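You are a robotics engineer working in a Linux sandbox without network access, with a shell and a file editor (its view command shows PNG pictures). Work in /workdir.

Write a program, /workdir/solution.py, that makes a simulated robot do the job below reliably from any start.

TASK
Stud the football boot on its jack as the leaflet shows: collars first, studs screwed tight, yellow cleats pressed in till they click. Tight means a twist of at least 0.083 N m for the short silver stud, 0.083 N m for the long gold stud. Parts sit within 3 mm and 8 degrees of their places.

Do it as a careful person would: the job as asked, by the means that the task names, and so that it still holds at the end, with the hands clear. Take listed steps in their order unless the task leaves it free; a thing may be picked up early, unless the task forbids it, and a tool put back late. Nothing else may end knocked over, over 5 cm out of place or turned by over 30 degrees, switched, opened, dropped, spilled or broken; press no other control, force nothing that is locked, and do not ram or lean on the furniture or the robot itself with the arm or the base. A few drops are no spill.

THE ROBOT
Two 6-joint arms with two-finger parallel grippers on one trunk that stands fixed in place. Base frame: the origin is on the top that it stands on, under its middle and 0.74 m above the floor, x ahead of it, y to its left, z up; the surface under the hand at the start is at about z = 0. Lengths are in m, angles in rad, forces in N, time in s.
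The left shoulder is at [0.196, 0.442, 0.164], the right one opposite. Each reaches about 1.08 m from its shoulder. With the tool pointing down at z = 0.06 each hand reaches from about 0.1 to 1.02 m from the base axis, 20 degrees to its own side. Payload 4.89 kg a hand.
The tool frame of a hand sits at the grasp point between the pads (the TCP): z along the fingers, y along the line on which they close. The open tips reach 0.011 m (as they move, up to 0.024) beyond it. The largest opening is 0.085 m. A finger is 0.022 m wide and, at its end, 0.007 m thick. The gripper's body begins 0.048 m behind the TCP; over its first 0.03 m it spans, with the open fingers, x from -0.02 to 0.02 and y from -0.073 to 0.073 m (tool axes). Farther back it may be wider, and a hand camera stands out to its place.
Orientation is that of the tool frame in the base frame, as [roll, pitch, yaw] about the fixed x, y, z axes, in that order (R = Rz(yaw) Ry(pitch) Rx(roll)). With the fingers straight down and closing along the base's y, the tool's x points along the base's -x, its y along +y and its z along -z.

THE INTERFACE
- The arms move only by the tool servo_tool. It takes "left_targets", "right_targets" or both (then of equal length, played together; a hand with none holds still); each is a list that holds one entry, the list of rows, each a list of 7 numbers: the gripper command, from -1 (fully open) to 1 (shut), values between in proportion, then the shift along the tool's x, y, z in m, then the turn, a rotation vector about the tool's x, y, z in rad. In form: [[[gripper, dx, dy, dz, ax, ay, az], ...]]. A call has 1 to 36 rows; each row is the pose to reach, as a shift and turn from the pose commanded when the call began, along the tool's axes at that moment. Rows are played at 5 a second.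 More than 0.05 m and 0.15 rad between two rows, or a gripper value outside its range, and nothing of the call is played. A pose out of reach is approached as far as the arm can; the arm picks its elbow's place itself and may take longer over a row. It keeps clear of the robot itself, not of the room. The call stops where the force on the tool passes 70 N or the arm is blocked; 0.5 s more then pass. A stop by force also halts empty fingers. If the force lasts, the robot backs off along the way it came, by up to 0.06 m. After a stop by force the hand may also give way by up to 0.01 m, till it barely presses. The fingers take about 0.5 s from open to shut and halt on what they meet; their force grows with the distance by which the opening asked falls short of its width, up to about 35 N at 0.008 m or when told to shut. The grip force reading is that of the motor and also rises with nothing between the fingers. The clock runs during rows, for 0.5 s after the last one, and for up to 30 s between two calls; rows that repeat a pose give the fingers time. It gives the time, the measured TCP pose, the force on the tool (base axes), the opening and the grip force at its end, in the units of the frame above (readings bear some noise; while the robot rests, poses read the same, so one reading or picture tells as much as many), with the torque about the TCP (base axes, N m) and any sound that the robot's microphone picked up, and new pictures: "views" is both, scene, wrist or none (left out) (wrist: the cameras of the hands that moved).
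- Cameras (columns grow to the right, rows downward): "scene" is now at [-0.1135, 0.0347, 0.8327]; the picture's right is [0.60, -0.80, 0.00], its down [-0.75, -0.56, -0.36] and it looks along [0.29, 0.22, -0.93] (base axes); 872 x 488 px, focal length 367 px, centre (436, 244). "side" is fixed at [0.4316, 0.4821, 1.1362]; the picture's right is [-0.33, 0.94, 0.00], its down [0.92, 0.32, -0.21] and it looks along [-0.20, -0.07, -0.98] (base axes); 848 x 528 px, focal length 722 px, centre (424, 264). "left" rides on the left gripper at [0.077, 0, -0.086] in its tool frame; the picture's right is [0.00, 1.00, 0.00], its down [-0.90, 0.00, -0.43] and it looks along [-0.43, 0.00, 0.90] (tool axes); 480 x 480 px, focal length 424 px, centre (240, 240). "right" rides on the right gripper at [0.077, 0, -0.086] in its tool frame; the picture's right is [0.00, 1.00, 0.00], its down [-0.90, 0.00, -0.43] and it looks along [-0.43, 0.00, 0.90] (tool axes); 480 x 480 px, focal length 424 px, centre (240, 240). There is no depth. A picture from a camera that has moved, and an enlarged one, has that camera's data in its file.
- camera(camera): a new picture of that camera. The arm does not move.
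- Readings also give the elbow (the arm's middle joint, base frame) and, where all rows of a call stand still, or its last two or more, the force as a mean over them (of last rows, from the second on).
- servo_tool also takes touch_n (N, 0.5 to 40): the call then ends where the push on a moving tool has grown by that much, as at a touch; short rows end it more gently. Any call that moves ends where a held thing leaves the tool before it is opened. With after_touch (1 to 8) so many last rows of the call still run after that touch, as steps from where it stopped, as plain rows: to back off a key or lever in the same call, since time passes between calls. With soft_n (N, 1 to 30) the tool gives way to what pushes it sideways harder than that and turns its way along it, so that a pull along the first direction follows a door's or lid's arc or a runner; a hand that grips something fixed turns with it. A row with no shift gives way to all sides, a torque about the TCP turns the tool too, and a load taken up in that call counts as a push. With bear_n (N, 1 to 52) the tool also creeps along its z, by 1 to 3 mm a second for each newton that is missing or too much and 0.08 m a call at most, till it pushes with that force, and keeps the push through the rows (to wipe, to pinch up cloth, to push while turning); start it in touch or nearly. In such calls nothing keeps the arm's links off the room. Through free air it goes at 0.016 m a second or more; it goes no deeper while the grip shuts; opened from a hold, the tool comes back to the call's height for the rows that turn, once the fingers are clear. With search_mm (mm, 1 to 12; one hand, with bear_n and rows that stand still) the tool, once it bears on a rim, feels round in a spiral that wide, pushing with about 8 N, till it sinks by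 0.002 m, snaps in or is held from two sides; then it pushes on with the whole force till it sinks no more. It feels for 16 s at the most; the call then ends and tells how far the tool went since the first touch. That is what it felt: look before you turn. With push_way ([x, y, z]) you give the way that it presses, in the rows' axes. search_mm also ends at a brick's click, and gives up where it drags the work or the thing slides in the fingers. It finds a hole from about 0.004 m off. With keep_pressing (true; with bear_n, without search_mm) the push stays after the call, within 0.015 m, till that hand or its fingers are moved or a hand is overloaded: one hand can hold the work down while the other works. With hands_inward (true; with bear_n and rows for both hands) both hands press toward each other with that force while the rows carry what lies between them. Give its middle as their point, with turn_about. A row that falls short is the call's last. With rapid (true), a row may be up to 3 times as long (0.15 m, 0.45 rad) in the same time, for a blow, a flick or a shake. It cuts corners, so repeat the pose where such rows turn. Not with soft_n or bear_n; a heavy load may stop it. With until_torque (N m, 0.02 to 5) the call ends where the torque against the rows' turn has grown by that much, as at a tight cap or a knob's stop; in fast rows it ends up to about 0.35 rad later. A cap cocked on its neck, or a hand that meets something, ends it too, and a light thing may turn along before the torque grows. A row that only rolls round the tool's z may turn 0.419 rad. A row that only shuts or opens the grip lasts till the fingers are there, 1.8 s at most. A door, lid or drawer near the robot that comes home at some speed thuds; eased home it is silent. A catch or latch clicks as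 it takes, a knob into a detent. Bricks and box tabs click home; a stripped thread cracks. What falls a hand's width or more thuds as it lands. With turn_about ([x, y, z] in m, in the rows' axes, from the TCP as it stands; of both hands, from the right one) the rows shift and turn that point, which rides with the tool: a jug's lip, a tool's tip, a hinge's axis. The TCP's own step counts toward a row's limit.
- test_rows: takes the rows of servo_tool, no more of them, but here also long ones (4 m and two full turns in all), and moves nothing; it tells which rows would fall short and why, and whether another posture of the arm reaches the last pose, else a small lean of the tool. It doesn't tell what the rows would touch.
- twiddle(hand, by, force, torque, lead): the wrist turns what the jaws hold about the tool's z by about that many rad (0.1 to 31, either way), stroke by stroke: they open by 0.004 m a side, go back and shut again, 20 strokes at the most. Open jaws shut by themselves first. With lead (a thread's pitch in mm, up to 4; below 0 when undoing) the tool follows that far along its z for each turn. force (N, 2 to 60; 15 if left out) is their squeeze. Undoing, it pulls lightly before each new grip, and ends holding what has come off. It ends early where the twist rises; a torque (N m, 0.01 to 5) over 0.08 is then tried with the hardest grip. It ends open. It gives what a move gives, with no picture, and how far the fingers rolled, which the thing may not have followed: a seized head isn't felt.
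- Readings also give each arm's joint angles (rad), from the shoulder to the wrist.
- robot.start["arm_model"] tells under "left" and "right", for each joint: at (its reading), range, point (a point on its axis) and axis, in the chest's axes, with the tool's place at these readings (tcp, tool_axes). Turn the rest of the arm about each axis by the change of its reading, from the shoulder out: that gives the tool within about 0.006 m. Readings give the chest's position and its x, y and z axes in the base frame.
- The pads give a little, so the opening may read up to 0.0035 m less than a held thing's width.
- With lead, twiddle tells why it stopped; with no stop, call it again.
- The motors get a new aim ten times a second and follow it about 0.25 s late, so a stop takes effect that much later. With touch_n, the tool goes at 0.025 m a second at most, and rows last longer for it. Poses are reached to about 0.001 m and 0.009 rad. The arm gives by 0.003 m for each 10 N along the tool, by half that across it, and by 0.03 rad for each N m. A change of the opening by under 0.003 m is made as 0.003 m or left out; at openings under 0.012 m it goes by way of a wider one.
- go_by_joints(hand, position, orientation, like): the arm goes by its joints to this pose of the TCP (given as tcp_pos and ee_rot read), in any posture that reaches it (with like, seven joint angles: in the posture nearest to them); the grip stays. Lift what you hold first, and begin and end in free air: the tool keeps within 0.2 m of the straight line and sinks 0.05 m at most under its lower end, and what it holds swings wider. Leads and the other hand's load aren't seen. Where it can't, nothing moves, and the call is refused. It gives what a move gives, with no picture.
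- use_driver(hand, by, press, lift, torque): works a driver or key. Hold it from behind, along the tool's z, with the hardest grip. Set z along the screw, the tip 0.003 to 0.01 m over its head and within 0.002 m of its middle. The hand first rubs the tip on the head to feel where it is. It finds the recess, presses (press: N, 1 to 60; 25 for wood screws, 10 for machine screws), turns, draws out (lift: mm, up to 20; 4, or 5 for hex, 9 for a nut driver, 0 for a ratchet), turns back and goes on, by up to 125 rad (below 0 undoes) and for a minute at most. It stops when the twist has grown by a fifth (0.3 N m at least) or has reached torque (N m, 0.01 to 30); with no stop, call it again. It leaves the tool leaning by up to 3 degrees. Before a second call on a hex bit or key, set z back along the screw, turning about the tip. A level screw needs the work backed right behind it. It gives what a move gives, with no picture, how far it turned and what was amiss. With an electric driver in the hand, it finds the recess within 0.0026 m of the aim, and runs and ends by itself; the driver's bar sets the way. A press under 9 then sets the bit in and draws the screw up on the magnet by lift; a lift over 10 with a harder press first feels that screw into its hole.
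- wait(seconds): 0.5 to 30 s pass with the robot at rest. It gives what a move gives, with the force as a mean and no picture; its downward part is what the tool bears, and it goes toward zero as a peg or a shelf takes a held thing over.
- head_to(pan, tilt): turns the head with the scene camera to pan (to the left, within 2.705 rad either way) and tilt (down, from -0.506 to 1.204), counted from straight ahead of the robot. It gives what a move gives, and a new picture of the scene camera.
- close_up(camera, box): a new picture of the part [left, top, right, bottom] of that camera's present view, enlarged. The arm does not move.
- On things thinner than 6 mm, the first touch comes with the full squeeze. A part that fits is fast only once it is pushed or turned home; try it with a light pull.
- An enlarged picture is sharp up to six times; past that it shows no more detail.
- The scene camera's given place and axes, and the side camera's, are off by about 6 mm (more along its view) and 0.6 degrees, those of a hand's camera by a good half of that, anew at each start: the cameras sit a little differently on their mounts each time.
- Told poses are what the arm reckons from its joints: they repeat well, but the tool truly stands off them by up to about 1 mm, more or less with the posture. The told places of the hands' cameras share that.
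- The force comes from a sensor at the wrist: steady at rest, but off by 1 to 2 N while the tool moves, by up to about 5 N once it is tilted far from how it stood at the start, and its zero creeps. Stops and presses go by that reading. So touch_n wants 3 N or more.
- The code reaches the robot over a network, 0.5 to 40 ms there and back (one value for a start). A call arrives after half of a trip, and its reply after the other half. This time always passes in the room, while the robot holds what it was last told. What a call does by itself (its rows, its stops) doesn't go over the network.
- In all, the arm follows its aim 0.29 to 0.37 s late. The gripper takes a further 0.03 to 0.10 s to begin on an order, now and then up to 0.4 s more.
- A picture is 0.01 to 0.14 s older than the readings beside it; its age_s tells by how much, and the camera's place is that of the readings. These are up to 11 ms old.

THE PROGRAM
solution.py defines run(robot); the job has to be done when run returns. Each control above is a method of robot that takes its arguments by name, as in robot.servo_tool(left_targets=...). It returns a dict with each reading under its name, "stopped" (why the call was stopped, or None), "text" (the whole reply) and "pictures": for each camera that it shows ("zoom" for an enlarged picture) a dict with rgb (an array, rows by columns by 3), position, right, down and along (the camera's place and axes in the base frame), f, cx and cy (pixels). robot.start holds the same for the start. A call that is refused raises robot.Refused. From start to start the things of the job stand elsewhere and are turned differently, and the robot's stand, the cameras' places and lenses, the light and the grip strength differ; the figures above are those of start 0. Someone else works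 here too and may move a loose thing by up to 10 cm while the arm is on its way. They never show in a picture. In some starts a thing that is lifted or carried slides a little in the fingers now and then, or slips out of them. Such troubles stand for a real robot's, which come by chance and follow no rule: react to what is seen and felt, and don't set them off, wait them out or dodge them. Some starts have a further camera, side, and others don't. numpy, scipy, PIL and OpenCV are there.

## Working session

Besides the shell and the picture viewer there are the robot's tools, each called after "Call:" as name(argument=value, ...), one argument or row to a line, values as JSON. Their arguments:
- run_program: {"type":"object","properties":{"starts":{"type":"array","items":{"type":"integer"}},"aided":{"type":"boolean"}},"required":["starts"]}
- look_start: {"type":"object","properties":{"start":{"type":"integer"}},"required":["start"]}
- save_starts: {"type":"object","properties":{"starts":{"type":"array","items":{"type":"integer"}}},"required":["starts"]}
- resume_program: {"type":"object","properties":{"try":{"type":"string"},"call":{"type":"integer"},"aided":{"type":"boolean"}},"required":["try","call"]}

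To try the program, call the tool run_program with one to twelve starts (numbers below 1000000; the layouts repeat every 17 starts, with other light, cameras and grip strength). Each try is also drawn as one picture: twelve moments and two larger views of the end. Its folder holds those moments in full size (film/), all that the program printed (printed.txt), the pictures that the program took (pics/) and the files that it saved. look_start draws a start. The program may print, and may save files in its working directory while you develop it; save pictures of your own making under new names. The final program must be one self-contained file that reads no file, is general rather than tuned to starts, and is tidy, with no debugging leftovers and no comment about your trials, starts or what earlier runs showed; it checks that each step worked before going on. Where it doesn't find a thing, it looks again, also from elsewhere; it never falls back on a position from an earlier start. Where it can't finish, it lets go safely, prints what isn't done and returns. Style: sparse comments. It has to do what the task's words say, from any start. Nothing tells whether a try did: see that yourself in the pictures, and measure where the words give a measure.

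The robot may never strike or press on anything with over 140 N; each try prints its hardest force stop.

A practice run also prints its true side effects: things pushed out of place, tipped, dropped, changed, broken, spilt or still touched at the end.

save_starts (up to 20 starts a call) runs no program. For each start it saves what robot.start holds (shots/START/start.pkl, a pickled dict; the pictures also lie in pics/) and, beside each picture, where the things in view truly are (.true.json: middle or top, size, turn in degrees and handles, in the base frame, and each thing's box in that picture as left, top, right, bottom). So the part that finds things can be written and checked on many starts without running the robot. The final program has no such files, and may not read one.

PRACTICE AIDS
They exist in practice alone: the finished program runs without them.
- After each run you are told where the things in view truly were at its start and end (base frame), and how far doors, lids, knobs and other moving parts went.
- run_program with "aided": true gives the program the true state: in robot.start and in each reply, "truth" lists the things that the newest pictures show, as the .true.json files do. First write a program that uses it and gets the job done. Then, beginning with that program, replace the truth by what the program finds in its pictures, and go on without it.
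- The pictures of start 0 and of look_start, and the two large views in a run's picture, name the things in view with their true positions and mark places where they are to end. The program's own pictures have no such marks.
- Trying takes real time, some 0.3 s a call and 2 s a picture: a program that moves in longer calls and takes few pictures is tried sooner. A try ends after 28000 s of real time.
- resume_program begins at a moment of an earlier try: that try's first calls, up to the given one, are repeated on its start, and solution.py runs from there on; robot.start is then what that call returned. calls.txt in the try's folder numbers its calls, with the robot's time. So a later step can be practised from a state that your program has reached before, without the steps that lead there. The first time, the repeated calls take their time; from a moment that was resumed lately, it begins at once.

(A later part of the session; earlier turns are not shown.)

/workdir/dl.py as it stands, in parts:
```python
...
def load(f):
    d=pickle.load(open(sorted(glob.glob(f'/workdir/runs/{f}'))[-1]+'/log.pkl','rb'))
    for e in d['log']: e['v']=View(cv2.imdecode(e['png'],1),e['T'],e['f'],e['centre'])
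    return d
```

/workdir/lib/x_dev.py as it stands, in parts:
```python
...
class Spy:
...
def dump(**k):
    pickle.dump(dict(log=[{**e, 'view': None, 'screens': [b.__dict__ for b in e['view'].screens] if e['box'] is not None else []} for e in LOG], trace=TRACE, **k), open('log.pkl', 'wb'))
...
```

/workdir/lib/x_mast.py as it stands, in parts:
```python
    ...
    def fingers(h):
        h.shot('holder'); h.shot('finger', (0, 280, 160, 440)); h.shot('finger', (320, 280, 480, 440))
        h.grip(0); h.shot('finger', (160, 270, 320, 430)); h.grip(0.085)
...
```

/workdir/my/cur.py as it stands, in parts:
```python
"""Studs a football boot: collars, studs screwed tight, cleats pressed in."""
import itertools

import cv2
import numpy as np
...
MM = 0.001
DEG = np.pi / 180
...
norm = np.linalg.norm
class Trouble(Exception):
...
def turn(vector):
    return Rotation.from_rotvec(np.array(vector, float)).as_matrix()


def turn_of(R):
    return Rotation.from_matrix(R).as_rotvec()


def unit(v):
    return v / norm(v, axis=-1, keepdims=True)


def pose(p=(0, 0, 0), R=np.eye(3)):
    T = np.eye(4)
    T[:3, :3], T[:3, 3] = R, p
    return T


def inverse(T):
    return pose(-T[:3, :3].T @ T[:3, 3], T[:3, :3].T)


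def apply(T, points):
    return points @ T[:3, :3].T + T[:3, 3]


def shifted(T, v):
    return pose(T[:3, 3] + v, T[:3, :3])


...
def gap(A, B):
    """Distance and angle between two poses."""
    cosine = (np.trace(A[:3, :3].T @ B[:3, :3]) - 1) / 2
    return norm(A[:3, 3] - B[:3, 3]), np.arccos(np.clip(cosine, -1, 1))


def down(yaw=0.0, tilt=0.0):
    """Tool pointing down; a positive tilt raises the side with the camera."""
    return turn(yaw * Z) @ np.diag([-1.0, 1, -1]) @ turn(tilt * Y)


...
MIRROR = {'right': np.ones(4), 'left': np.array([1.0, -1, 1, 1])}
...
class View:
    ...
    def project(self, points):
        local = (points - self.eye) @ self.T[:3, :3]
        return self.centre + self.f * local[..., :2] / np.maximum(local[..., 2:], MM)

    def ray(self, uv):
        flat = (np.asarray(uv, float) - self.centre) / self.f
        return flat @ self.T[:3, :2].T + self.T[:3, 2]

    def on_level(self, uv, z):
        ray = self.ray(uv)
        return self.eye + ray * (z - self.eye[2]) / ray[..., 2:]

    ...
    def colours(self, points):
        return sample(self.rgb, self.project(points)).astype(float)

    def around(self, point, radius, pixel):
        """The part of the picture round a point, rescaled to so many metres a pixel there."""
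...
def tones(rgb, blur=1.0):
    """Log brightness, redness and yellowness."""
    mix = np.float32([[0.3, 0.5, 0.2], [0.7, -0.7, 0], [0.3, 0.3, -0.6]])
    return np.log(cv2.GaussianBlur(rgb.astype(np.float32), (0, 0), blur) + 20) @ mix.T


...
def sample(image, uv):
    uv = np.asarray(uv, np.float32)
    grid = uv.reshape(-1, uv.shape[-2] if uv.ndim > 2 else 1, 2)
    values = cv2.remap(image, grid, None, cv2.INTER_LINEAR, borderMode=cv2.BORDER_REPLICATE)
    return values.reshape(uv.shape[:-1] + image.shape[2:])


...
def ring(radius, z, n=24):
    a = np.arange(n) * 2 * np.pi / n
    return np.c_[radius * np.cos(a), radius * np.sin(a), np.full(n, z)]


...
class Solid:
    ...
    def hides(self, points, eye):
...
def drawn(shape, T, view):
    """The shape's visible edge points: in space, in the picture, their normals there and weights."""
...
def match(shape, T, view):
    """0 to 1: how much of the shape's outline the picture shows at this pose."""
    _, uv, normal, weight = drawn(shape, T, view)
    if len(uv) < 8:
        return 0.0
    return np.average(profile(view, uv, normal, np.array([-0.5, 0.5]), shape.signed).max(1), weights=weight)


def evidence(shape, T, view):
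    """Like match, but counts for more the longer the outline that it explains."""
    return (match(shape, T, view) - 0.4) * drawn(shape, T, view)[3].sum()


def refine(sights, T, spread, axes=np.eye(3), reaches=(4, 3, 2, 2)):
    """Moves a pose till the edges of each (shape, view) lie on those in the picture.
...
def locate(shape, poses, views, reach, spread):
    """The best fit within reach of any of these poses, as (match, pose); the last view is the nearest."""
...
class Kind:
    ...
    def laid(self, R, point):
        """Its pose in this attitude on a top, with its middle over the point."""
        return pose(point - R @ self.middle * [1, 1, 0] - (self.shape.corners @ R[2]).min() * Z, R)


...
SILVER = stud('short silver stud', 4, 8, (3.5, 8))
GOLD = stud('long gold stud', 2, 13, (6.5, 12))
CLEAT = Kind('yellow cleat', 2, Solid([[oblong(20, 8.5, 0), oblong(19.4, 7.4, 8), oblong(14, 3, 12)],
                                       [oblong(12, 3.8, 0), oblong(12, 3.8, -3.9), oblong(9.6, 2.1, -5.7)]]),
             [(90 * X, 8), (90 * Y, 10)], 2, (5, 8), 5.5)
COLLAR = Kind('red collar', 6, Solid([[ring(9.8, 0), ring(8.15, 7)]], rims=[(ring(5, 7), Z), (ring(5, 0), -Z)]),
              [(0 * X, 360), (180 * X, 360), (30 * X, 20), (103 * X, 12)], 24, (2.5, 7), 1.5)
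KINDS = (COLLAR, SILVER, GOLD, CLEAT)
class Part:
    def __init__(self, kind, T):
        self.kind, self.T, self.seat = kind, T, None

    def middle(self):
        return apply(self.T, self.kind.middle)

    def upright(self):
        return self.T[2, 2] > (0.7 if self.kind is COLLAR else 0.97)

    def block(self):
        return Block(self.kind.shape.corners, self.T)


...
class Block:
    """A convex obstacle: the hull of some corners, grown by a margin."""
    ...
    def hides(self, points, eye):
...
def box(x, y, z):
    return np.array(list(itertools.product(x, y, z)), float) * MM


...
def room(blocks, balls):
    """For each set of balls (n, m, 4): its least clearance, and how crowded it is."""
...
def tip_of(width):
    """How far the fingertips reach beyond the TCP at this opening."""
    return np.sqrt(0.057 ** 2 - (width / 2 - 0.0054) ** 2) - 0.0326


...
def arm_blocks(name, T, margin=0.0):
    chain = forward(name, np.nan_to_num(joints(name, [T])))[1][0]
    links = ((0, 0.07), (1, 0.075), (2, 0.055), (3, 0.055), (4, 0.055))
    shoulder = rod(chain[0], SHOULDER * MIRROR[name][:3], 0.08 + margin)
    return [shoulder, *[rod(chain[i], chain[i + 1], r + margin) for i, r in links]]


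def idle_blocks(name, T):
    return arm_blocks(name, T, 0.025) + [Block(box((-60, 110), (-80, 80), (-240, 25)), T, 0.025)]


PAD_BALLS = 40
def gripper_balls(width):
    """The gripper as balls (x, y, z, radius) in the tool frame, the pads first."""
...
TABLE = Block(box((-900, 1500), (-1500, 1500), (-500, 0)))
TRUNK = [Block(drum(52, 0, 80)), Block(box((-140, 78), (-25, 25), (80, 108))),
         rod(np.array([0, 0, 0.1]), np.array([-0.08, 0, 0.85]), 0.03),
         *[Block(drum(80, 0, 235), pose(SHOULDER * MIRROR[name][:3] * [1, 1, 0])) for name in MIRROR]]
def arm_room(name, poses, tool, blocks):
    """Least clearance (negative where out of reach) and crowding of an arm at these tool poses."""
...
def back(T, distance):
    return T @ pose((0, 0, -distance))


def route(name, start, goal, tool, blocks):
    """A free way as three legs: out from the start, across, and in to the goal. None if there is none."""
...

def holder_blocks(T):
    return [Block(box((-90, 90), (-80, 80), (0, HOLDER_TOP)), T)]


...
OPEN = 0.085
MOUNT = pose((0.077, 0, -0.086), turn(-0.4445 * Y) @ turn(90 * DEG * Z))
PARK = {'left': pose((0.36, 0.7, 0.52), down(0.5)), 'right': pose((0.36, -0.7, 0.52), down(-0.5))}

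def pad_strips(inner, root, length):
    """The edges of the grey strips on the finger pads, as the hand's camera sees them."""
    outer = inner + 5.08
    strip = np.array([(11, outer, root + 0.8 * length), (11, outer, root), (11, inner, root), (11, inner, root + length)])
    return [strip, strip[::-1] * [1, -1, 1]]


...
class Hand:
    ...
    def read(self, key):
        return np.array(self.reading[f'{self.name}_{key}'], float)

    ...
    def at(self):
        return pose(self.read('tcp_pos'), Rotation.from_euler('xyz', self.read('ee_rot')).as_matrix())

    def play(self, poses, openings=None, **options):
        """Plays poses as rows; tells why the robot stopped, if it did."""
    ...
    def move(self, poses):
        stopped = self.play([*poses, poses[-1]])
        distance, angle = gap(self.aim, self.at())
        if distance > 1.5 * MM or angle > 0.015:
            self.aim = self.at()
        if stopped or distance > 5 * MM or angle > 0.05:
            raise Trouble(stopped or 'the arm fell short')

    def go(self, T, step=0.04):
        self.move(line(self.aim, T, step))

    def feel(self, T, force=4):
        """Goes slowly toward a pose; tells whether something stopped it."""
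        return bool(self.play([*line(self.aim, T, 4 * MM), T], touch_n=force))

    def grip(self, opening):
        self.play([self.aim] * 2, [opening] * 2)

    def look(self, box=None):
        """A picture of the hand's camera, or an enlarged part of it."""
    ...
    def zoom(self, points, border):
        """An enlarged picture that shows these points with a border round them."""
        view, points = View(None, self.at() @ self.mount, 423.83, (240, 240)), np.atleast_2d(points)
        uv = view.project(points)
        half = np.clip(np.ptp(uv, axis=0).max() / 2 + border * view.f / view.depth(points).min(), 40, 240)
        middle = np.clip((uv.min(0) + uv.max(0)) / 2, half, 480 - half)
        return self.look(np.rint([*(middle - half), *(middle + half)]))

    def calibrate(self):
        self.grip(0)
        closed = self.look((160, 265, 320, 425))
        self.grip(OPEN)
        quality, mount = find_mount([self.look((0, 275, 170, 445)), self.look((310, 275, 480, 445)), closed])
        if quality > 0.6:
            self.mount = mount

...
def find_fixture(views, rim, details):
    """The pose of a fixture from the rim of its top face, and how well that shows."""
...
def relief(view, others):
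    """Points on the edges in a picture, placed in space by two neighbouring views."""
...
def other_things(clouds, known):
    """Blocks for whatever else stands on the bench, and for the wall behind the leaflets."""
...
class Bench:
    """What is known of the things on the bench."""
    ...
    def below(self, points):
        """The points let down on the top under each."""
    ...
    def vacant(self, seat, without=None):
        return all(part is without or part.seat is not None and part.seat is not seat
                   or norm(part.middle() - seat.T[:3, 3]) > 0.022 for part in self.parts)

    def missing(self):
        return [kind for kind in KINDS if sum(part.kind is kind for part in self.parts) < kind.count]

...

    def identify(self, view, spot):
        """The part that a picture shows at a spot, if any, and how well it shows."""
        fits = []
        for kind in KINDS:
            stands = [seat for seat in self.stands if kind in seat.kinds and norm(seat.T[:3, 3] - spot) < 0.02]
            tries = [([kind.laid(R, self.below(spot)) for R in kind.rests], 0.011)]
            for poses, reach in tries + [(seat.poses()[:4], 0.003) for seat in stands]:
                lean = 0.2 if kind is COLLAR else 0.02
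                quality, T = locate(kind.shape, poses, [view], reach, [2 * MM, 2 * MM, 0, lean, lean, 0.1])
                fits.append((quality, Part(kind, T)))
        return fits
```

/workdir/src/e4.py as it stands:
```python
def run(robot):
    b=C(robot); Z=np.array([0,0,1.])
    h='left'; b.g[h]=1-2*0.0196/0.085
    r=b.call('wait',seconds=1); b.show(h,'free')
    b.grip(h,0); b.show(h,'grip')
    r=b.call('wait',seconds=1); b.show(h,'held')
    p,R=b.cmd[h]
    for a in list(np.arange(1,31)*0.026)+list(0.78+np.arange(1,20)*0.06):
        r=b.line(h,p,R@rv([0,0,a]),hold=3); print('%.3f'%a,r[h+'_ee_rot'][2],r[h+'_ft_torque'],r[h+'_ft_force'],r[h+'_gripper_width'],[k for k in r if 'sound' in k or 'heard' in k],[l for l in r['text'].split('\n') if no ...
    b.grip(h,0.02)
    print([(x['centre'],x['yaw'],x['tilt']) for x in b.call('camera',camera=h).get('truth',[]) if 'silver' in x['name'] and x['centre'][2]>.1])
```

```bash
cd /workdir && python3 - <<'EOF'
def sub(f,a,b):
    s=open(f).read(); assert a in s,(f,a); open(f,'w').write(s.replace(a,b))
sub('lib/c_parts.py','''[(90 * X, 8), (90 * Y, 10)], 2, (5, 8), 5.5)''','''[(90 * X, 8), (90 * Y, 10)], 4, (5, 8), 5.5)''')
s=open('lib/c_parts.py').read()
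s+='''
    def shows(self, view):
        """Whether a picture has the part's outline and colour at its pose."""
        view, centre = view.around(self.middle(), 0.02, 0.3 * MM), apply(self.T, 4 * MM * Z)
        points = drawn(self.kind.shape, self.T, view)[0]
        points = points[apply(inverse(self.T), points)[:, 2] > -0.1 * MM]
        if len(points) < 8:
            return False
        _, red, yellow = np.median(sample(tones(view.rgb), view.project(centre + 0.75 * (points - centre))), 0)
        least, coloured = {COLLAR: (0.66, red > 0.17), CLEAT: (0.66, yellow > 0.17 and red < 0.22),
                           GOLD: (0.68, red < 0.25), SILVER: (0.45, red < 0.12 and yellow < 0.2)}[self.kind]
        return coloured and match(self.kind.shape, self.T, view) > least

    def threaded(self, view):
        """Whether a picture shows ribs all along the shank, and not beside it."""
        axis = self.T[:3, 2]
        side = unit(np.cross(axis, view.eye - self.T[:3, 3]))
        along, ribs = np.arange(-9, -1.25, 0.1)[:, None] * axis + 2 * np.cross(side, axis), []
        for offset in (0, -5, 5):
            points = self.T[:3, 3] + (along + (offset + np.linspace(-1.2, 1.2, 5))[:, None, None] * side) * MM
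            grey = np.log(view.colours(points).mean(-1) + 20)
            fine = ndimage.gaussian_filter1d(grey, 1) - ndimage.gaussian_filter1d(grey, 4)
            ribs.append(abs(np.diff(fine))[:, :76].reshape(5, 4, 19).mean((0, 2)).min())
        return ribs[0] > 0.006 + 1.3 * min(ribs[1:])
'''
open('lib/c_parts.py','w').write(s)
s=open('lib/h_bench.py').read()
s=s[:s.index('    def identify(')]+'''    def identify(self, view, spot):
        """The part that a picture shows at a spot, if any."""
        fits = []
        for kind in KINDS:
            stands = [seat for seat in self.stands if kind in seat.kinds and norm(seat.T[:3, 3] - spot) < 0.02]
            for seat in (None, *stands):
                poses = seat.poses()[:4] if seat else [kind.laid(R, self.below(spot)) for R in kind.rests]
                lean = 0.2 if kind is COLLAR else 0.02
                part = Part(kind, locate(kind.shape, poses, [view], 0.002 if seat else 0.011,
                                         [2 * MM, 2 * MM, 0, lean, lean, 0.1])[1], seat)
                if part.shows(view) and (seat or kind in (COLLAR, CLEAT) or part.threaded(view)):
                    fits.append((evidence(kind.shape, part.T, view.around(spot, 0.035, 0.3 * MM)), part))
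        if not fits:
            return None
        part = max(fits, key=lambda fit: fit[0])[1]
        rise = self.below(part.middle())[2] - self.below(spot)[2]
        if part.seat is None:
            part.T = pose(view.on_level(view.project(part.T[:3, 3]), part.T[2, 3] + rise), part.T[:3, :3])
        return part

    def floor(self, part):
        """The level that the fingertips have to stay above at a part."""
        lowest = part.T[2, 3] if part.seat else apply(part.T, part.kind.shape.corners)[:, 2].min()
        return max(lowest, self.below(part.middle())[2])
'''
open('lib/h_bench.py','w').write(s)
sub('lib/c_parts.py','''    def __init__(self, kind, T):
        self.kind, self.T, self.seat = kind, T, None''','''    def __init__(self, kind, T, seat=None):
        self.kind, self.T, self.seat = kind, T, seat''')
sub('lib/a_geom.py','import itertools\n','import itertools\nfrom collections import namedtuple\n')
EOF
cat > lib/i_plans.py <<'EOF'


# ------------------------------------------------------------------ grasps

CLEAR, PLAY, RISE, STANDOFF = 1.3 * MM, 8 * MM, 12 * MM, 45 * MM
TILTS = np.arange(-60, 61, 5) * DEG
Goal = namedtuple('Goal', 'T floor seat')
Plan = namedtuple('Plan', 'cost hand grasp width')


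def holds(part, floor, jaw, goal, tilts):
    """Tool poses in the part's frame, with the pads on its core and above the top both here and at its goal."""
    kind, span, found = part.kind, part.kind.shape.corners @ jaw, []
    centre, half, sideways = kind.core.mean() * Z, np.ptp(kind.core) / 2, (np.ptp(span) + PLAY) / 2 + 7 * MM
    centre = centre + jaw * ((span.min() + span.max()) / 2 - centre @ jaw)
    depth, slide = (a.ravel() * MM for a in np.meshgrid(np.arange(0, 9, 0.25), np.arange(-10, 10.1, 0.5)))
    x, drop = unit(np.cross(goal.T[2, :3], jaw) + 1e-9), kind.drop if goal.seat else 1.5 * MM
    for tilt in tilts:
        R = np.c_[x, jaw, np.cross(x, jaw)] @ turn(tilt * Y)
        if R[:, 2] @ part.T[2, :3] > -0.45:
            continue
        tips = centre + depth[:, None] * R[:, 2] + slide[:, None] * R[:, 0]
        here, there = (tips @ T[2, :3] + T[2, 3] - level - CLEAR - abs(T[2, :3] @ R[:, :2]) @ (11 * MM, sideways)
                       for T, level in ((part.T, floor), goal[:2]))
        cover = np.minimum(depth - half * abs(R[2, 2]), 11 * MM - abs(slide) - half * abs(R[2, 0]))
        cost = (np.exp(-cover / (1.5 * MM)) + 0.4 * np.exp(-here.clip(0) / MM) + 0.8 * (there.clip(None, 0) / drop) ** 2
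                + 20 * abs(slide) + np.where((here < 0) | (there < -drop) | (cover < -MM), np.inf, 0))
        best = cost.argmin()
        if cost[best] < np.inf:
            found.append((cost[best], pose(tips[best] - tip_of(np.ptp(span)) * R[:, 2], R)))
    return found


def way_costs(name, tools, opening, blocks):
    """How awkward it is to come in to each tool pose and to leave it; infinite where there is no room."""
    steps = ((0, 0), (0, 0.02), (0, STANDOFF), (RISE, 0), (RISE, STANDOFF))
    poses = np.array([tools] * len(steps))
    for P, (up, out) in zip(poses, steps):
        P[:, :3, 3] += up * Z - out * P[:, :3, 2]
    balls = gripper_balls(opening)
    balls[PAD_BALLS:, 3] += 2.5 * MM
    least, crowding = (a.reshape(len(steps), -1) for a in arm_room(name, poses.reshape(-1, 4, 4), balls, blocks))
    across = (-poses[0, :, 1, 3] * MIRROR[name][1] * -1 - 0.15).clip(0)
    return np.where(least.min(0) > 0.7 * MM, crowding[0] + 0.5 * crowding[1:].max(0) + 3 * across, np.inf)


def view_costs(tools, point, blocks):
    """A cost for each tool pose at whose approach the camera can't see the point."""
    eyes = np.array([(back(T, STANDOFF) @ MOUNT)[:3, 3] for T in tools])
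    return 2.0 * np.any([block.hides(eyes, point) for block in blocks if block.high[2] > point[2] + 0.02], 0)


def release_pose(goal, grasp, opening):
    """The tool's pose for a goal, raised as far as the fingertips need, and by how much."""
    tool = goal.T @ grasp
    lowest = (apply(tool, gripper_balls(opening)[:PAD_BALLS, :3])[:, 2]).min()
    lift = max(goal.floor + CLEAR - lowest, 0)
    return shifted(tool, lift * Z), lift


def rough_jaws(part):
    """Lines on which a lying part can be taken anyhow, in its own frame."""
    return [part.T[:3, :3].T @ turn(yaw * DEG * Z) @ turn(lean * DEG * Y)[:, 0]
            for yaw in range(0, 360, 15) for lean in (0, -10, 10)]
EOF
cat > lib/j_moves.py <<'EOF'


# ------------------------------------------------------ moving and looking

class Worker:
    """Both hands, and what they know of the bench."""

    def __init__(self, robot):
        self.hands, self.bench = [Hand(robot, name) for name in ('right', 'left')], None
        self.shunned = []

    def other(self, hand):
        return self.hands[hand is self.hands[0]]

    def blocks(self, hand, without=None):
        """What a hand has to keep clear of, with the other one parked."""
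        if self.bench:
            known = self.bench.blocks(without or hand.part)
        else:
            wall = max(0.63, hand.aim[0, 3] + 0.2) / MM
            known = [*TRUNK, Block(box((100, 900), (-900, 900), (0, 270))), Block(box((wall, 999), (-900, 900), (0, 1500)))]
        return [TABLE, *known, *PARKED[self.other(hand).name]]

    def reach(self, hand, T, blocks):
        legs = route(hand.name, hand.aim, T, hand.balls(), blocks)
        if legs is None:
            raise Trouble('no free way')
        hand.move([*legs[0], *legs[1], *legs[2]])

    def park(self, hand):
        other = self.other(hand)
        if gap(hand.aim, PARK[hand.name])[0] > 0.01:
            self.reach(hand, PARK[hand.name], self.blocks(hand) + idle_blocks(other.name, other.aim))

    def travel(self, hand, T):
        self.park(self.other(hand))
        self.reach(hand, T, self.blocks(hand))

    def shun_costs(self, hand, tools):
        """A cost for tool poses like those that went wrong before."""
        return np.array([sum(1.5 for name, P in self.shunned if name == hand.name
                             for d, a in [gap(P, T)] if d < 0.03 and a < 0.3) for T in tools])

    def wide(self, hand):
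        view, other = hand.look(), self.other(hand)
        view.screens += [*arm_blocks(hand.name, hand.aim), *arm_blocks(other.name, other.aim), *TRUNK]
        return view

    def survey(self):
        """Looks the whole bench over, finds what stands on it, and gives the pictures."""
        views = []
        for hand, ys in zip(self.hands, ((-0.36, -0.1), (0.42, 0.16))):
            self.park(hand)
            for x, y, tilt in ((0.2, ys[0], 22), (0.2, ys[1], 22), (0.39, ys[1], 7), (0.39, ys[0], 7)):
                R = down(0, tilt * DEG)
                T = pose(np.array([x, y, 0.58]) - R @ MOUNT[:3, 3], R)
                self.travel(hand, T)
                if hand.mount is MOUNT:
                    hand.calibrate()
                hand.grip(OPEN)
                views.append(self.wide(hand))
                for step in (np.sign(0.3 - x) * X, -np.sign(y) * Y):
                    hand.go(shifted(T, 0.06 * step))
                    views.append(self.wide(hand))
        if self.bench is None:
            fits = [find_fixture(views[::3], *shapes) for shapes in FIXTURES]
            if min(quality for quality, _ in fits) < 0.6:
                raise Trouble('the holder, the tray or the boot was not found')
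            self.bench = Bench(*[T for _, T in fits])
        clouds = [relief(views[i], views[i + 1:i + 3]) for i in range(0, len(views), 3)]
        self.bench.others = other_things(clouds, [*TRUNK, *self.bench.fixtures])
        return [view for i, view in enumerate(views) if i % 3 != 1]

    def overlook(self, point, distance=0.26):
        """Brings a camera to where it has a clear view of a point, and gives its hand."""
        options, rim = [], point + ring(0.012, 0.003, 6)
        screens = [b for b in self.bench.blocks() if b.high[2] > point[2] + 0.02]
        for hand in self.hands:
            poses = [hand.aim]
            for yaw, tilt, far in itertools.product(range(-135, 181, 45), (25, 8, -10, 45, 60), (0, 0.14)):
                R = down(yaw * DEG, tilt * DEG)
                poses.append(pose(point - R @ (MOUNT[:3, 3] + (distance + far) * MOUNT[:3, 2]), R))
            poses = list(itertools.compress(poses, arm_room(hand.name, poses, hand.balls(), self.blocks(hand))[0] > 0.02))
            for T, shunned in zip(poses, self.shun_costs(hand, poses)):
                camera = T @ MOUNT
                ray, (d, a) = point - camera[:3, 3], gap(T, hand.aim)
                u, v, depth = ray @ camera[:3, :3]
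                if 0.7 < depth / distance < 1.7 and abs(u) < 0.4 * depth and -0.4 < v / depth < 0.02:
                    hidden = np.any([b.hides(rim, camera[:3, 3]) for b in screens], 0).mean()
                    cost = 4 * hidden + (norm(ray[:2]) / ray[2]) ** 2 + 2 * depth + 0.1 * (d > 0) + 0.5 * d + 0.1 * a
                    options.append((cost + shunned, hand, T))
        if not options:
            raise Trouble('a place is out of sight')
        _, hand, T = min(options, key=lambda option: option[0])
        if T is not hand.aim:
            self.travel(hand, T)
        return hand

    def inspect(self, spot):
        hand = self.overlook(spot)
        view = hand.zoom(spot, 0.035)
        view.screens += self.bench.blocks()
        part = self.bench.identify(view, spot)
        known = part and any(norm(p.middle() - part.middle()) < 7 * MM for p in self.bench.parts)
        if part and not known and part.kind in self.bench.missing():
            self.bench.parts.append(part)
        else:
            self.bench.blanks.append(spot)

    def hunt(self, views, most):
        """Inspects the likeliest spots in these pictures till no part is missing."""
        bench = self.bench
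        spots = bench.spots(views)
        for _ in range(most):
            here = self.hands[0].aim if gap(self.hands[0].aim, PARK['right'])[0] > 0.01 else self.hands[1].aim
            spots = [(s, p, kinds) for s, p, kinds in spots if set(kinds) & set(bench.missing())
                     and all(norm(part.middle() - p) > 0.013 for part in bench.parts)]
            if not spots:
                break
            spot = max(spots, key=lambda s: min(s[0], 0.9) * 0.5 ** sum(norm(b - s[1]) < 0.01 for b in bench.blanks)
                       / (1 + norm((s[1] - here[:3, 3])[:2])))[1]
            spots = [s for s in spots if norm(s[1] - spot) > 0.008]
            try:
                self.inspect(spot)
            except Trouble:
                bench.blanks.append(spot)

    def approach(self, hand, T, point, opening=None):
        """Goes to a pose by way of a higher one, and gives close pictures of the point from both."""
        starts = [shifted(T, 0.045 * Z), back(T, 0.045)]
        balls = hand.balls() if opening is None else gripper_balls(opening)
        free = arm_room(hand.name, starts, balls, self.blocks(hand))[0] > 5 * MM
        views = []
        if opening is not None:
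            hand.grip(opening)
        for P in [*itertools.compress(starts, free)][:1] + [T]:
            self.travel(hand, P)
            held = [apply(hand.at() @ hand.hold, hand.part.kind.middle)] if hand.part and P is T else []
            views.append(hand.zoom([point, *held], 0.03))
        return views
EOF
cat > lib/k_job.py <<'EOF'


# ----------------------------------------------------------------- the job

class Job(Worker):
    def plan(self, part, goals, tilts=TILTS, jaws=None):
        """The easiest way to take a part such that it can be put at one of the goals; None if there is none."""
        if not goals:
            return None
        floor, options, best = self.bench.floor(part), [], None
        blocks = {hand: self.blocks(hand, part) for hand in self.hands}
        for jaw in part.kind.jaws if jaws is None else jaws:
            width = np.ptp(part.kind.shape.corners @ jaw)
            found = holds(part, floor, jaw, goals[0], tilts)
            tools = [part.T @ grasp for _, grasp in found]
            for hand in self.hands if found else ():
                costs = way_costs(hand.name, tools, width + PLAY, blocks[hand])
                if costs.min() < np.inf:
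                    costs += view_costs(tools, part.middle(), blocks[hand]) + self.shun_costs(hand, tools)
                    costs += [own + np.dot(gap(T, hand.aim), (0.7, 0.15)) + 300 * width * part.upright()
                              for (own, _), T in zip(found, tools)]
                    options += [Plan(c, hand, grasp, width) for c, (_, grasp) in zip(costs, found) if c < np.inf]
        for plan in sorted(options, key=lambda plan: plan.cost)[:60]:
            if best and plan.cost + ending > best.cost:
                break
            ending, _ = self.best_goal(plan.hand, plan.grasp, plan.width, goals, blocks[plan.hand])
            if plan.cost + ending < (best.cost if best else np.inf):
                best = plan._replace(cost=plan.cost + ending)
            ending = 0.7 * min(ending, 1)
        return best

    def best_goal(self, hand, grasp, width, goals, blocks):
        lift = release_pose(goals[0], grasp, width + PLAY)[1]
        tools = [shifted(goal.T @ grasp, lift * Z) for goal in goals]
        costs = way_costs(hand.name, tools, width + PLAY, blocks)
        free = np.flatnonzero(costs < np.inf)
        if len(free):
            tools = [tools[i] for i in free]
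            costs[free] += self.shun_costs(hand, tools) + [np.dot(gap(T, hand.aim), (0.3, 0.05)) for T in tools]
        return costs.min(), goals[costs.argmin()]

    def goals(self, seats, part):
        return [Goal(T, T[2, 3], seat) for seat in seats if part.kind in seat.kinds and self.bench.vacant(seat, part)
                for T in seat.poses()]

    def recheck(self, part, views):
        """Measures a part anew; forgets it if it isn't there."""
        for view in views:
            view.screens += self.bench.blocks(part)
        spins = range(-30, 30, 10) if part.seat and part.kind in (SILVER, GOLD) else (0, -8, 8) if part.kind is not COLLAR else (0,)
        poses = [pose(part.T[:3, 3], turn(spin * DEG * Z) @ part.T[:3, :3]) for spin in spins]
        lean = 0.15 if part.kind is COLLAR else 0.04
        quality, T = locate(part.kind.shape, poses, views, 0.005, [2 * MM, 2 * MM, 2 * MM, lean, lean, 0.1])
        note('recheck', part.kind.name[:7], quality, (T[:3, 3] - part.T[:3, 3]) / MM, gap(T, part.T)[1] / DEG)
        part.T = T
        if not part.shows(views[-1]):
            self.bench.parts.remove(part)
            raise Trouble(f'a {part.kind.name} is not where it was')

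    def pick(self, part, goals, **ways):
        """Takes a part up; gives the hand that holds it, or None if no grasp suits the goals."""
        plan = self.plan(part, goals, **ways)
        for _ in range(3):
            if plan is None:
                return None
            hand, before = plan.hand, back(part.T @ plan.grasp, STANDOFF)
            self.recheck(part, self.approach(hand, before, part.middle(), plan.width + PLAY))
            plan = self.plan(part, goals, **ways)
            if plan and plan.hand is hand and np.dot(gap(before, back(part.T @ plan.grasp, STANDOFF)), (1, 0.05)) < 0.06:
                break
        else:
            raise Trouble('no steady grasp')
        tool = part.T @ plan.grasp
        hand.grip(plan.width + PLAY)
        self.travel(hand, back(tool, STANDOFF))
        hand.go(back(tool, 0.022))
        if hand.feel(tool):
            if gap(hand.at(), tool)[0] > 3 * MM:
                hand.go(back(hand.aim, STANDOFF))
                raise Trouble('the fingers met something')
            hand.go(shifted(hand.aim, MM * Z))
        hand.play([hand.aim] * 5, [plan.width + 3 * MM] * 2 + [plan.width - 7 * MM] * 3)
        note('pick', hand.name, 'cost', plan.cost, 'tilt', np.arcsin(tool[2, 0]) / DEG, 'w', plan.width / MM, hand.width() / MM, hand.read('ft_force'))
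        if hand.width() < plan.width - 5 * MM:
            hand.grip(plan.width + PLAY)
            hand.go(back(hand.aim, STANDOFF))
            raise Trouble('the fingers shut on nothing')
        hand.part, hand.hold, part.seat = part, inverse(hand.at()) @ part.T, None
        hand.hold[1, 3] = inverse(plan.grasp)[1, 3]
        hand.go(shifted(hand.aim, RISE * Z), 6 * MM)
        return hand

    def check_hold(self, hand, view):
        """Measures how the part sits in the fingers."""
        part, tool = hand.part, hand.at()
        near, fits = view.around(apply(tool @ hand.hold, part.kind.middle), 0.024, 0.2 * MM), []
        for spin in (0, -15, 15, 30) if part.kind in (SILVER, GOLD) else (0,):
            T = tool @ hand.hold @ pose(R=turn(spin * DEG * Z))
            T = refine([(part.kind.shape, near)], T, [MM, 0.5 * MM, MM, 0.03, 0.08, 0.03], tool[:3, :3], (8, 5, 3, 2))
            fits.append((evidence(part.kind.shape, T, near), T))
        part.T = max(fits, key=lambda fit: fit[0])[1]
        hold = inverse(tool) @ part.T
        note('hold', match(part.kind.shape, part.T, near), (hold - hand.hold)[:3, 3] / MM, turn_of(hold[:3, :3] @ hand.hold[:3, :3].T) / DEG, hand.width() / MM)
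        hand.hold = hold

    def aim(self, hand, goals):
        """Brings the held part over the best goal, and gives the goal and the tool's pose for it."""
        part, opening = hand.part, hand.width() + PLAY
        cost, goal = self.best_goal(hand, inverse(hand.hold), hand.width(), goals, self.blocks(hand))
        if cost == np.inf:
            raise Trouble('no room to put the part')
        tool = release_pose(goal, inverse(hand.hold), opening)[0]
        seat = goal.seat and (goal.seat.below or goal.seat)
        views = self.approach(hand, back(shifted(tool, RISE * Z), STANDOFF), (seat or goal).T[:3, 3])
        self.check_hold(hand, views[-1])
        if seat:
            for view in views:
                view.screens.append(Block(part.kind.shape.corners, view.T @ inverse(hand.mount) @ hand.hold))
            quality, T = locate(seat.mark, [seat.T], views, 0.003, [1.5 * MM, 1.5 * MM, MM, 0, 0, 0])
            shift = T[:3, 3] - seat.T[:3, 3]
            note('seat', quality, shift / MM)
            if quality > 0.5:
                goal = Goal(shifted(goal.T, shift), goal.floor + shift[2], goal.seat)
        spins = [goal.T @ pose(R=turn(spin * DEG * Z)) for spin in (range(-30, 31, 5) if part.kind is not CLEAT and seat else [0])]
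        goal = goal._replace(T=min(spins, key=lambda T: gap(T, part.T)[1]))
        return goal, *release_pose(goal, inverse(hand.hold), opening)

    def release(self, hand):
        part = hand.part
        hand.play([hand.aim] * 3, [hand.width() + PLAY] * 3)
        hand.part = None
        hand.go(back(hand.aim, STANDOFF), 0.015)
        return part

    def put(self, hand, goals):
        """Puts the held part at one of the goals, and looks that it is there."""
        goal, tool, lift = self.aim(hand, goals)
        hand.go(shifted(tool, RISE * Z), 0.02)
        touched = hand.feel(shifted(tool, -(lift < 0.5 * MM) * 1.5 * MM * Z))
        note('put', 'lift', lift / MM, touched, (hand.at() - tool)[:3, 3] / MM, hand.read('ft_force'), 'tilt', np.arcsin(tool[2, 0]) / DEG)
        part = self.release(hand)
        part.T, part.seat = goal.T, goal.seat
        self.recheck(part, [hand.zoom(part.middle(), 0.03)])
EOF
sed -i 's/^def holder_blocks/FIXTURES = ((HOLDER_RIM, HOLDER_MARKS), (TRAY_RIM, TRAY_MARKS), (BOOT_RIM, BOOT_MARKS))\n\n\ndef holder_blocks/' lib/e_fixtures.py
python3 - <<'EOF'
def sub(f,a,b):
    s=open(f).read(); assert a in s,(f,a); open(f,'w').write(s.replace(a,b))
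sub('/workdir/lib/e_fixtures.py','2)\n\n\nFIXTURES','2)\nFIXTURES')
sub('/workdir/lib/f_hand.py','\n\n\ndef pad_strips','\nPARKED = {name: idle_blocks(name, T) for name, T in PARK.items()}\n\n\ndef pad_strips')
sub('/workdir/lib/i_plans.py',"(-poses[0, :, 1, 3] * MIRROR[name][1] * -1 - 0.15)","(poses[0, :, 1, 3] * MIRROR[name][1] - 0.15)")
s=open('/workdir/lib/x_dev.py').read()
s+='''
def note(*a):
    line = ' '.join(x if isinstance(x, str) else np.array2string(np.round(x, 1), separator=',').replace(' ', '') if isinstance(x, np.ndarray) else '%.2f' % x if isinstance(x, float) else str(x) for x in a)
    with open('notes.txt', 'a') as f: f.write('%d %s\\n' % (CALLS[0], line))
class Pk(pickle.Pickler):
    def persistent_id(self, o):
        if isinstance(o, Spy): return 'ROBOT'
        return NAMES.get(id(o))
class Uk(pickle.Unpickler):
    def persistent_load(self, k): return self.robot if k == 'ROBOT' else GLOBALS[k]
GLOBALS = globals()
NAMES = {id(v): k for k, v in list(GLOBALS.items()) if isinstance(v, (Kind, Outline, Solid)) or k == 'MOUNT' or isinstance(v, type) and v.__module__ == Hand.__module__}
def save(job, label=''):
    keep = [h.reading for h in job.hands]
    for h in job.hands: h.reading = {k: v for k, v in h.reading.items() if k not in ('pictures', 'truth')}
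    with open('state_%d.pkl' % CALLS[0], 'wb') as f: Pk(f).dump(job)
    note('STATE', label, 't', float(max(h.reading['time'] for h in job.hands)))
def restore(robot, run, call):
    u = Uk(open('/workdir/runs/%s/state_%d.pkl' % (run, call), 'rb')); u.robot = Spy(robot); CALLS[0] = call
    return u.load()
def truth(job, word=''):
    return [(x['centre'], x['yaw'], x['tilt']) for x in LAST_REPLY[0].get('truth', []) if word in x['name']]
'''
open('/workdir/lib/x_dev.py','w').write(s)
EOF
cat > lib/x_t1.py <<'EOF'

import traceback
def run(robot):
    job = Job(robot)
    try:
        job.hunt(job.survey(), 40); bench = job.bench
        note('missing', [k.name for k in bench.missing()], len(bench.blanks)); save(job, 'found')
        for part in [p for p in bench.parts if p.kind is not COLLAR and not p.seat]:
            try:
                t = time.time(); goals = job.goals(bench.stands, part); note('---', part.kind.name, part.middle() / MM)
                hand = job.pick(part, goals)
                if hand: job.put(hand, goals)
                else: note('no plan')
            except Trouble as e:
                note('TROUBLE', str(e))
                if any(h.part for h in job.hands): raise
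        save(job, 'staged')
        for seat in bench.seats[:6]:
            try:
                part = next(p for p in bench.parts if p.kind is COLLAR and not p.seat); goals = job.goals([seat], part); note('---', part.kind.name, part.middle() / MM)
                hand = job.pick(part, goals, tilts=[0])
                if hand: job.put(hand, goals)
                else: note('no plan')
            except Trouble as e:
                note('TROUBLE', str(e))
                if any(h.part for h in job.hands): raise
        save(job, 'collars')
    except Exception:
        traceback.print_exc()
    dump()
EOF
python3 mk.py x_dev.py x_t1.py && cat > pl.py <<'EOF'
from id import *
import cur
cur.note=lambda *a:None
class FR: 
    start={f'{n}_{k}':v for n in MIRROR for k,v in (('tcp_pos',PARK[n][:3,3]),('ee_rot',Rotation.from_matrix(PARK[n][:3,:3]).as_euler('xyz')),('gripper_width',.085))}
R=pickle.load(open('my/id.pkl','rb')); F=pickle.load(open('my/fix.pkl','rb'))
for S in (0,9):
    job=Job(FR()); b=job.bench=Bench(F[S,'H'],F[S,'T'],F[S,'B']); b.others=F[S,'O']
    for s,v,p,k,_ in R:
        if s==S:
            part=b.identify(v,p)
            if (part and part.kind.name)!=(k and k.name): print('WRONG',k and k.name,part and part.kind.name)
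            if part and all(norm(q.middle()-part.middle())>.007 for q in b.parts): b.parts.append(part)
    for part in b.parts:
        t=time.time(); goals=job.goals(b.seats[:1] if part.kind is COLLAR else b.stands,part); p=job.plan(part,goals,[0] if part.kind is COLLAR else TILTS)
        print(part.kind.name,part.middle(),'%.1fs'%(time.time()-t),p and ('%.2f'%p.cost,p.hand.name,round(np.arcsin((part.T@p.grasp)[2,0])/DEG),round(release_pose(goals[0],p.grasp,p.width+PLAY)[1]/MM,1)))
EOF
python3 pl.py
```

```text
1476 lines
red collar [0.3444 0.4893 0.0195] 0.8s ('10.22', 'left', 0, 0.0)
red collar [0.2843 0.4894 0.0195] 0.1s None
red collar [0.3052 0.4521 0.0115] 0.2s None
red collar [0.3442 0.4394 0.0195] 0.6s ('10.46', 'left', 0, 0.0)
red collar [0.3441 0.3894 0.0195] 0.5s ('10.29', 'left', 1, 0.0)
red collar [0.2855 0.4041 0.0159] 0.2s ('10.15', 'left', 30, 0.0)
long gold stud [0.2681 0.1833 0.0065] 0.1s None
yellow cleat [0.303  0.1387 0.0043] 0.0s None
short silver stud [0.2337 0.0917 0.0065] 2.7s ('5.34', 'right', 54, np.float64(7.2))
yellow cleat [0.417  0.0982 0.0043] 0.0s None
short silver stud [0.46   0.07   0.0065] 0.1s None
short silver stud [ 0.4676 -0.0465  0.0065] 0.5s ('6.54', 'right', -32, np.float64(7.2))
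short silver stud [ 0.1351 -0.0017  0.0065] 2.1s ('6.10', 'right', -31, np.float64(7.3))
long gold stud [ 0.183  -0.0667  0.0064] 2.9s ('4.64', 'right', 51, np.float64(6.5))
red collar [0.3952 0.4896 0.0195] 0.6s ('10.27', 'left', 0, 0.0)
red collar [0.3527 0.4795 0.0115] 0.3s ('12.13', 'left', 1, 0.0)
red collar [0.3352 0.4395 0.0195] 0.6s ('10.37', 'left', 1, 0.0)
red collar [0.3987 0.4529 0.0159] 0.1s ('9.91', 'left', 32, 0.0)
red collar [0.3952 0.3896 0.0195] 0.5s ('10.26', 'left', 1, 0.0)
red collar [0.3545 0.3951 0.0115] 0.3s ('11.43', 'left', 0, 0.0)
short silver stud [0.3405 0.1696 0.0065] 0.1s None
long gold stud [0.4659 0.0982 0.0064] 0.2s ('5.48', 'right', 48, np.float64(7.2))
yellow cleat [ 0.5034 -0.0556  0.0043] 0.0s None
yellow cleat [ 0.5115 -0.1059  0.0043] 0.0s None
short silver stud [ 0.5703 -0.0937  0.0065] 0.1s None
long gold stud [ 0.5069 -0.1564  0.0064] 0.4s ('6.37', 'right', -32, np.float64(7.1))
short silver stud [ 0.2083 -0.0049  0.0065] 0.8s ('6.04', 'left', -31, np.float64(7.3))
```

```bash
cd /workdir && cat > pl2.py <<'EOF'
exec(open('pl.py').read().split('for S in')[0])
S=0
job=Job(FR()); b=job.bench=Bench(F[S,'H'],F[S,'T'],F[S,'B']); b.others=F[S,'O']
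for s,v,p,k,_ in R:
    if k and k.name==COLLAR.name:
        bb=Bench(F[s,'H'],F[s,'T'],F[s,'B']); part=bb.identify(v,p); print(s,round(np.arccos(part.T[2,2])/DEG,1),round(bb.floor(part)/MM,1),end='; ')
print()
for kind in (CLEAT,SILVER,GOLD):
  for yaw in (0,90,180,270):
    part=Part(kind,kind.laid(turn(yaw*DEG*Z)@turn(90*DEG*X),np.array([.2,-.1,0]))); b.parts=[part]
    goals=job.goals(b.stands,part); t=time.time(); p=job.plan(part,goals)
    H=holds(part,0,X,goals[0],TILTS)
    print(kind.name,yaw,'%.1f'%(time.time()-t),p and '%.2f'%p.cost,[(round(np.arcsin((part.T@g)[2,0])/DEG),round(float(c),1),round(float(way_costs('right',[part.T@g],.028,job.blocks(job.hands[0],part))[0]),1),round(float(job.best_goal(job.hands[0],g,.02,goals,job.blocks(job.hands[0],part))[0]),1)) for c,g in H+holds(part,0,-X,goals[0],TILTS)] if yaw==0 else '')
EOF
python3 pl2.py
```

```text
0 0.3 16.0; 0 1.0 16.0; 0 2.1 8.0; 0 0.7 16.0; 0 1.3 16.0; 0 30.8 8.0; 9 0.3 16.0; 9 0.7 8.0; 9 0.7 16.0; 9 32.5 8.0; 9 0.9 16.0; 9 0.3 8.0; 12 0.3 16.0; 12 1.7 16.0; 12 1.2 16.0; 12 2.1 8.0; 12 1.5 16.0; 12 0.3 16.0; 14 0.2 16.0; 14 1.5 8.0; 14 1.2 16.0; 14 3.8 8.0; 14 0.4 16.0; 14 0.3 16.0; 
yellow cleat 0 0.0 None [(60, 2.5, inf, 1.4), (-60, 2.5, inf, 1.4)]
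yellow cleat 90 0.0 None 
yellow cleat 180 0.0 5.84 
yellow cleat 270 0.0 6.48 
short silver stud 0 0.1 None [(30, 2.4, inf, inf), (35, 2.8, inf, 2.2), (40, 3.0, inf, 1.5), (45, 2.9, inf, 1.4), (50, 2.4, inf, 1.4), (55, 2.0, inf, 1.4), (60, 1.6, inf, 1.4), (-60, 1.6, inf, 1.3), (-55, 2.0, inf, 1.3), (-50, 2.4, inf, 1.4), (-45, 2.9, inf, 1.4), (-40, 3.0, inf, 1.4), (-35, 2.8, inf, 1.4), (-30, 2.4, inf, 1.5)]
short silver stud 90 2.2 5.40 
short silver stud 180 0.7 4.87 
short silver stud 270 0.8 5.52 
long gold stud 0 0.0 None [(30, 1.7, inf, inf), (35, 1.7, inf, 2.2), (40, 1.7, inf, 1.5), (45, 1.6, inf, 1.4), (50, 1.5, inf, 1.4), (55, 1.3, inf, 1.4), (60, 1.1, inf, 1.4), (-60, 1.1, inf, 1.3), (-55, 1.3, inf, 1.3), (-50, 1.5, inf, 1.4), (-45, 1.6, inf, 1.4), (-40, 1.7, inf, 1.4), (-35, 1.7, inf, 1.4), (-30, 1.7, inf, 1.5)]
long gold stud 90 2.5 4.42 
long gold stud 180 3.3 4.34 
long gold stud 270 1.6 4.87 
```

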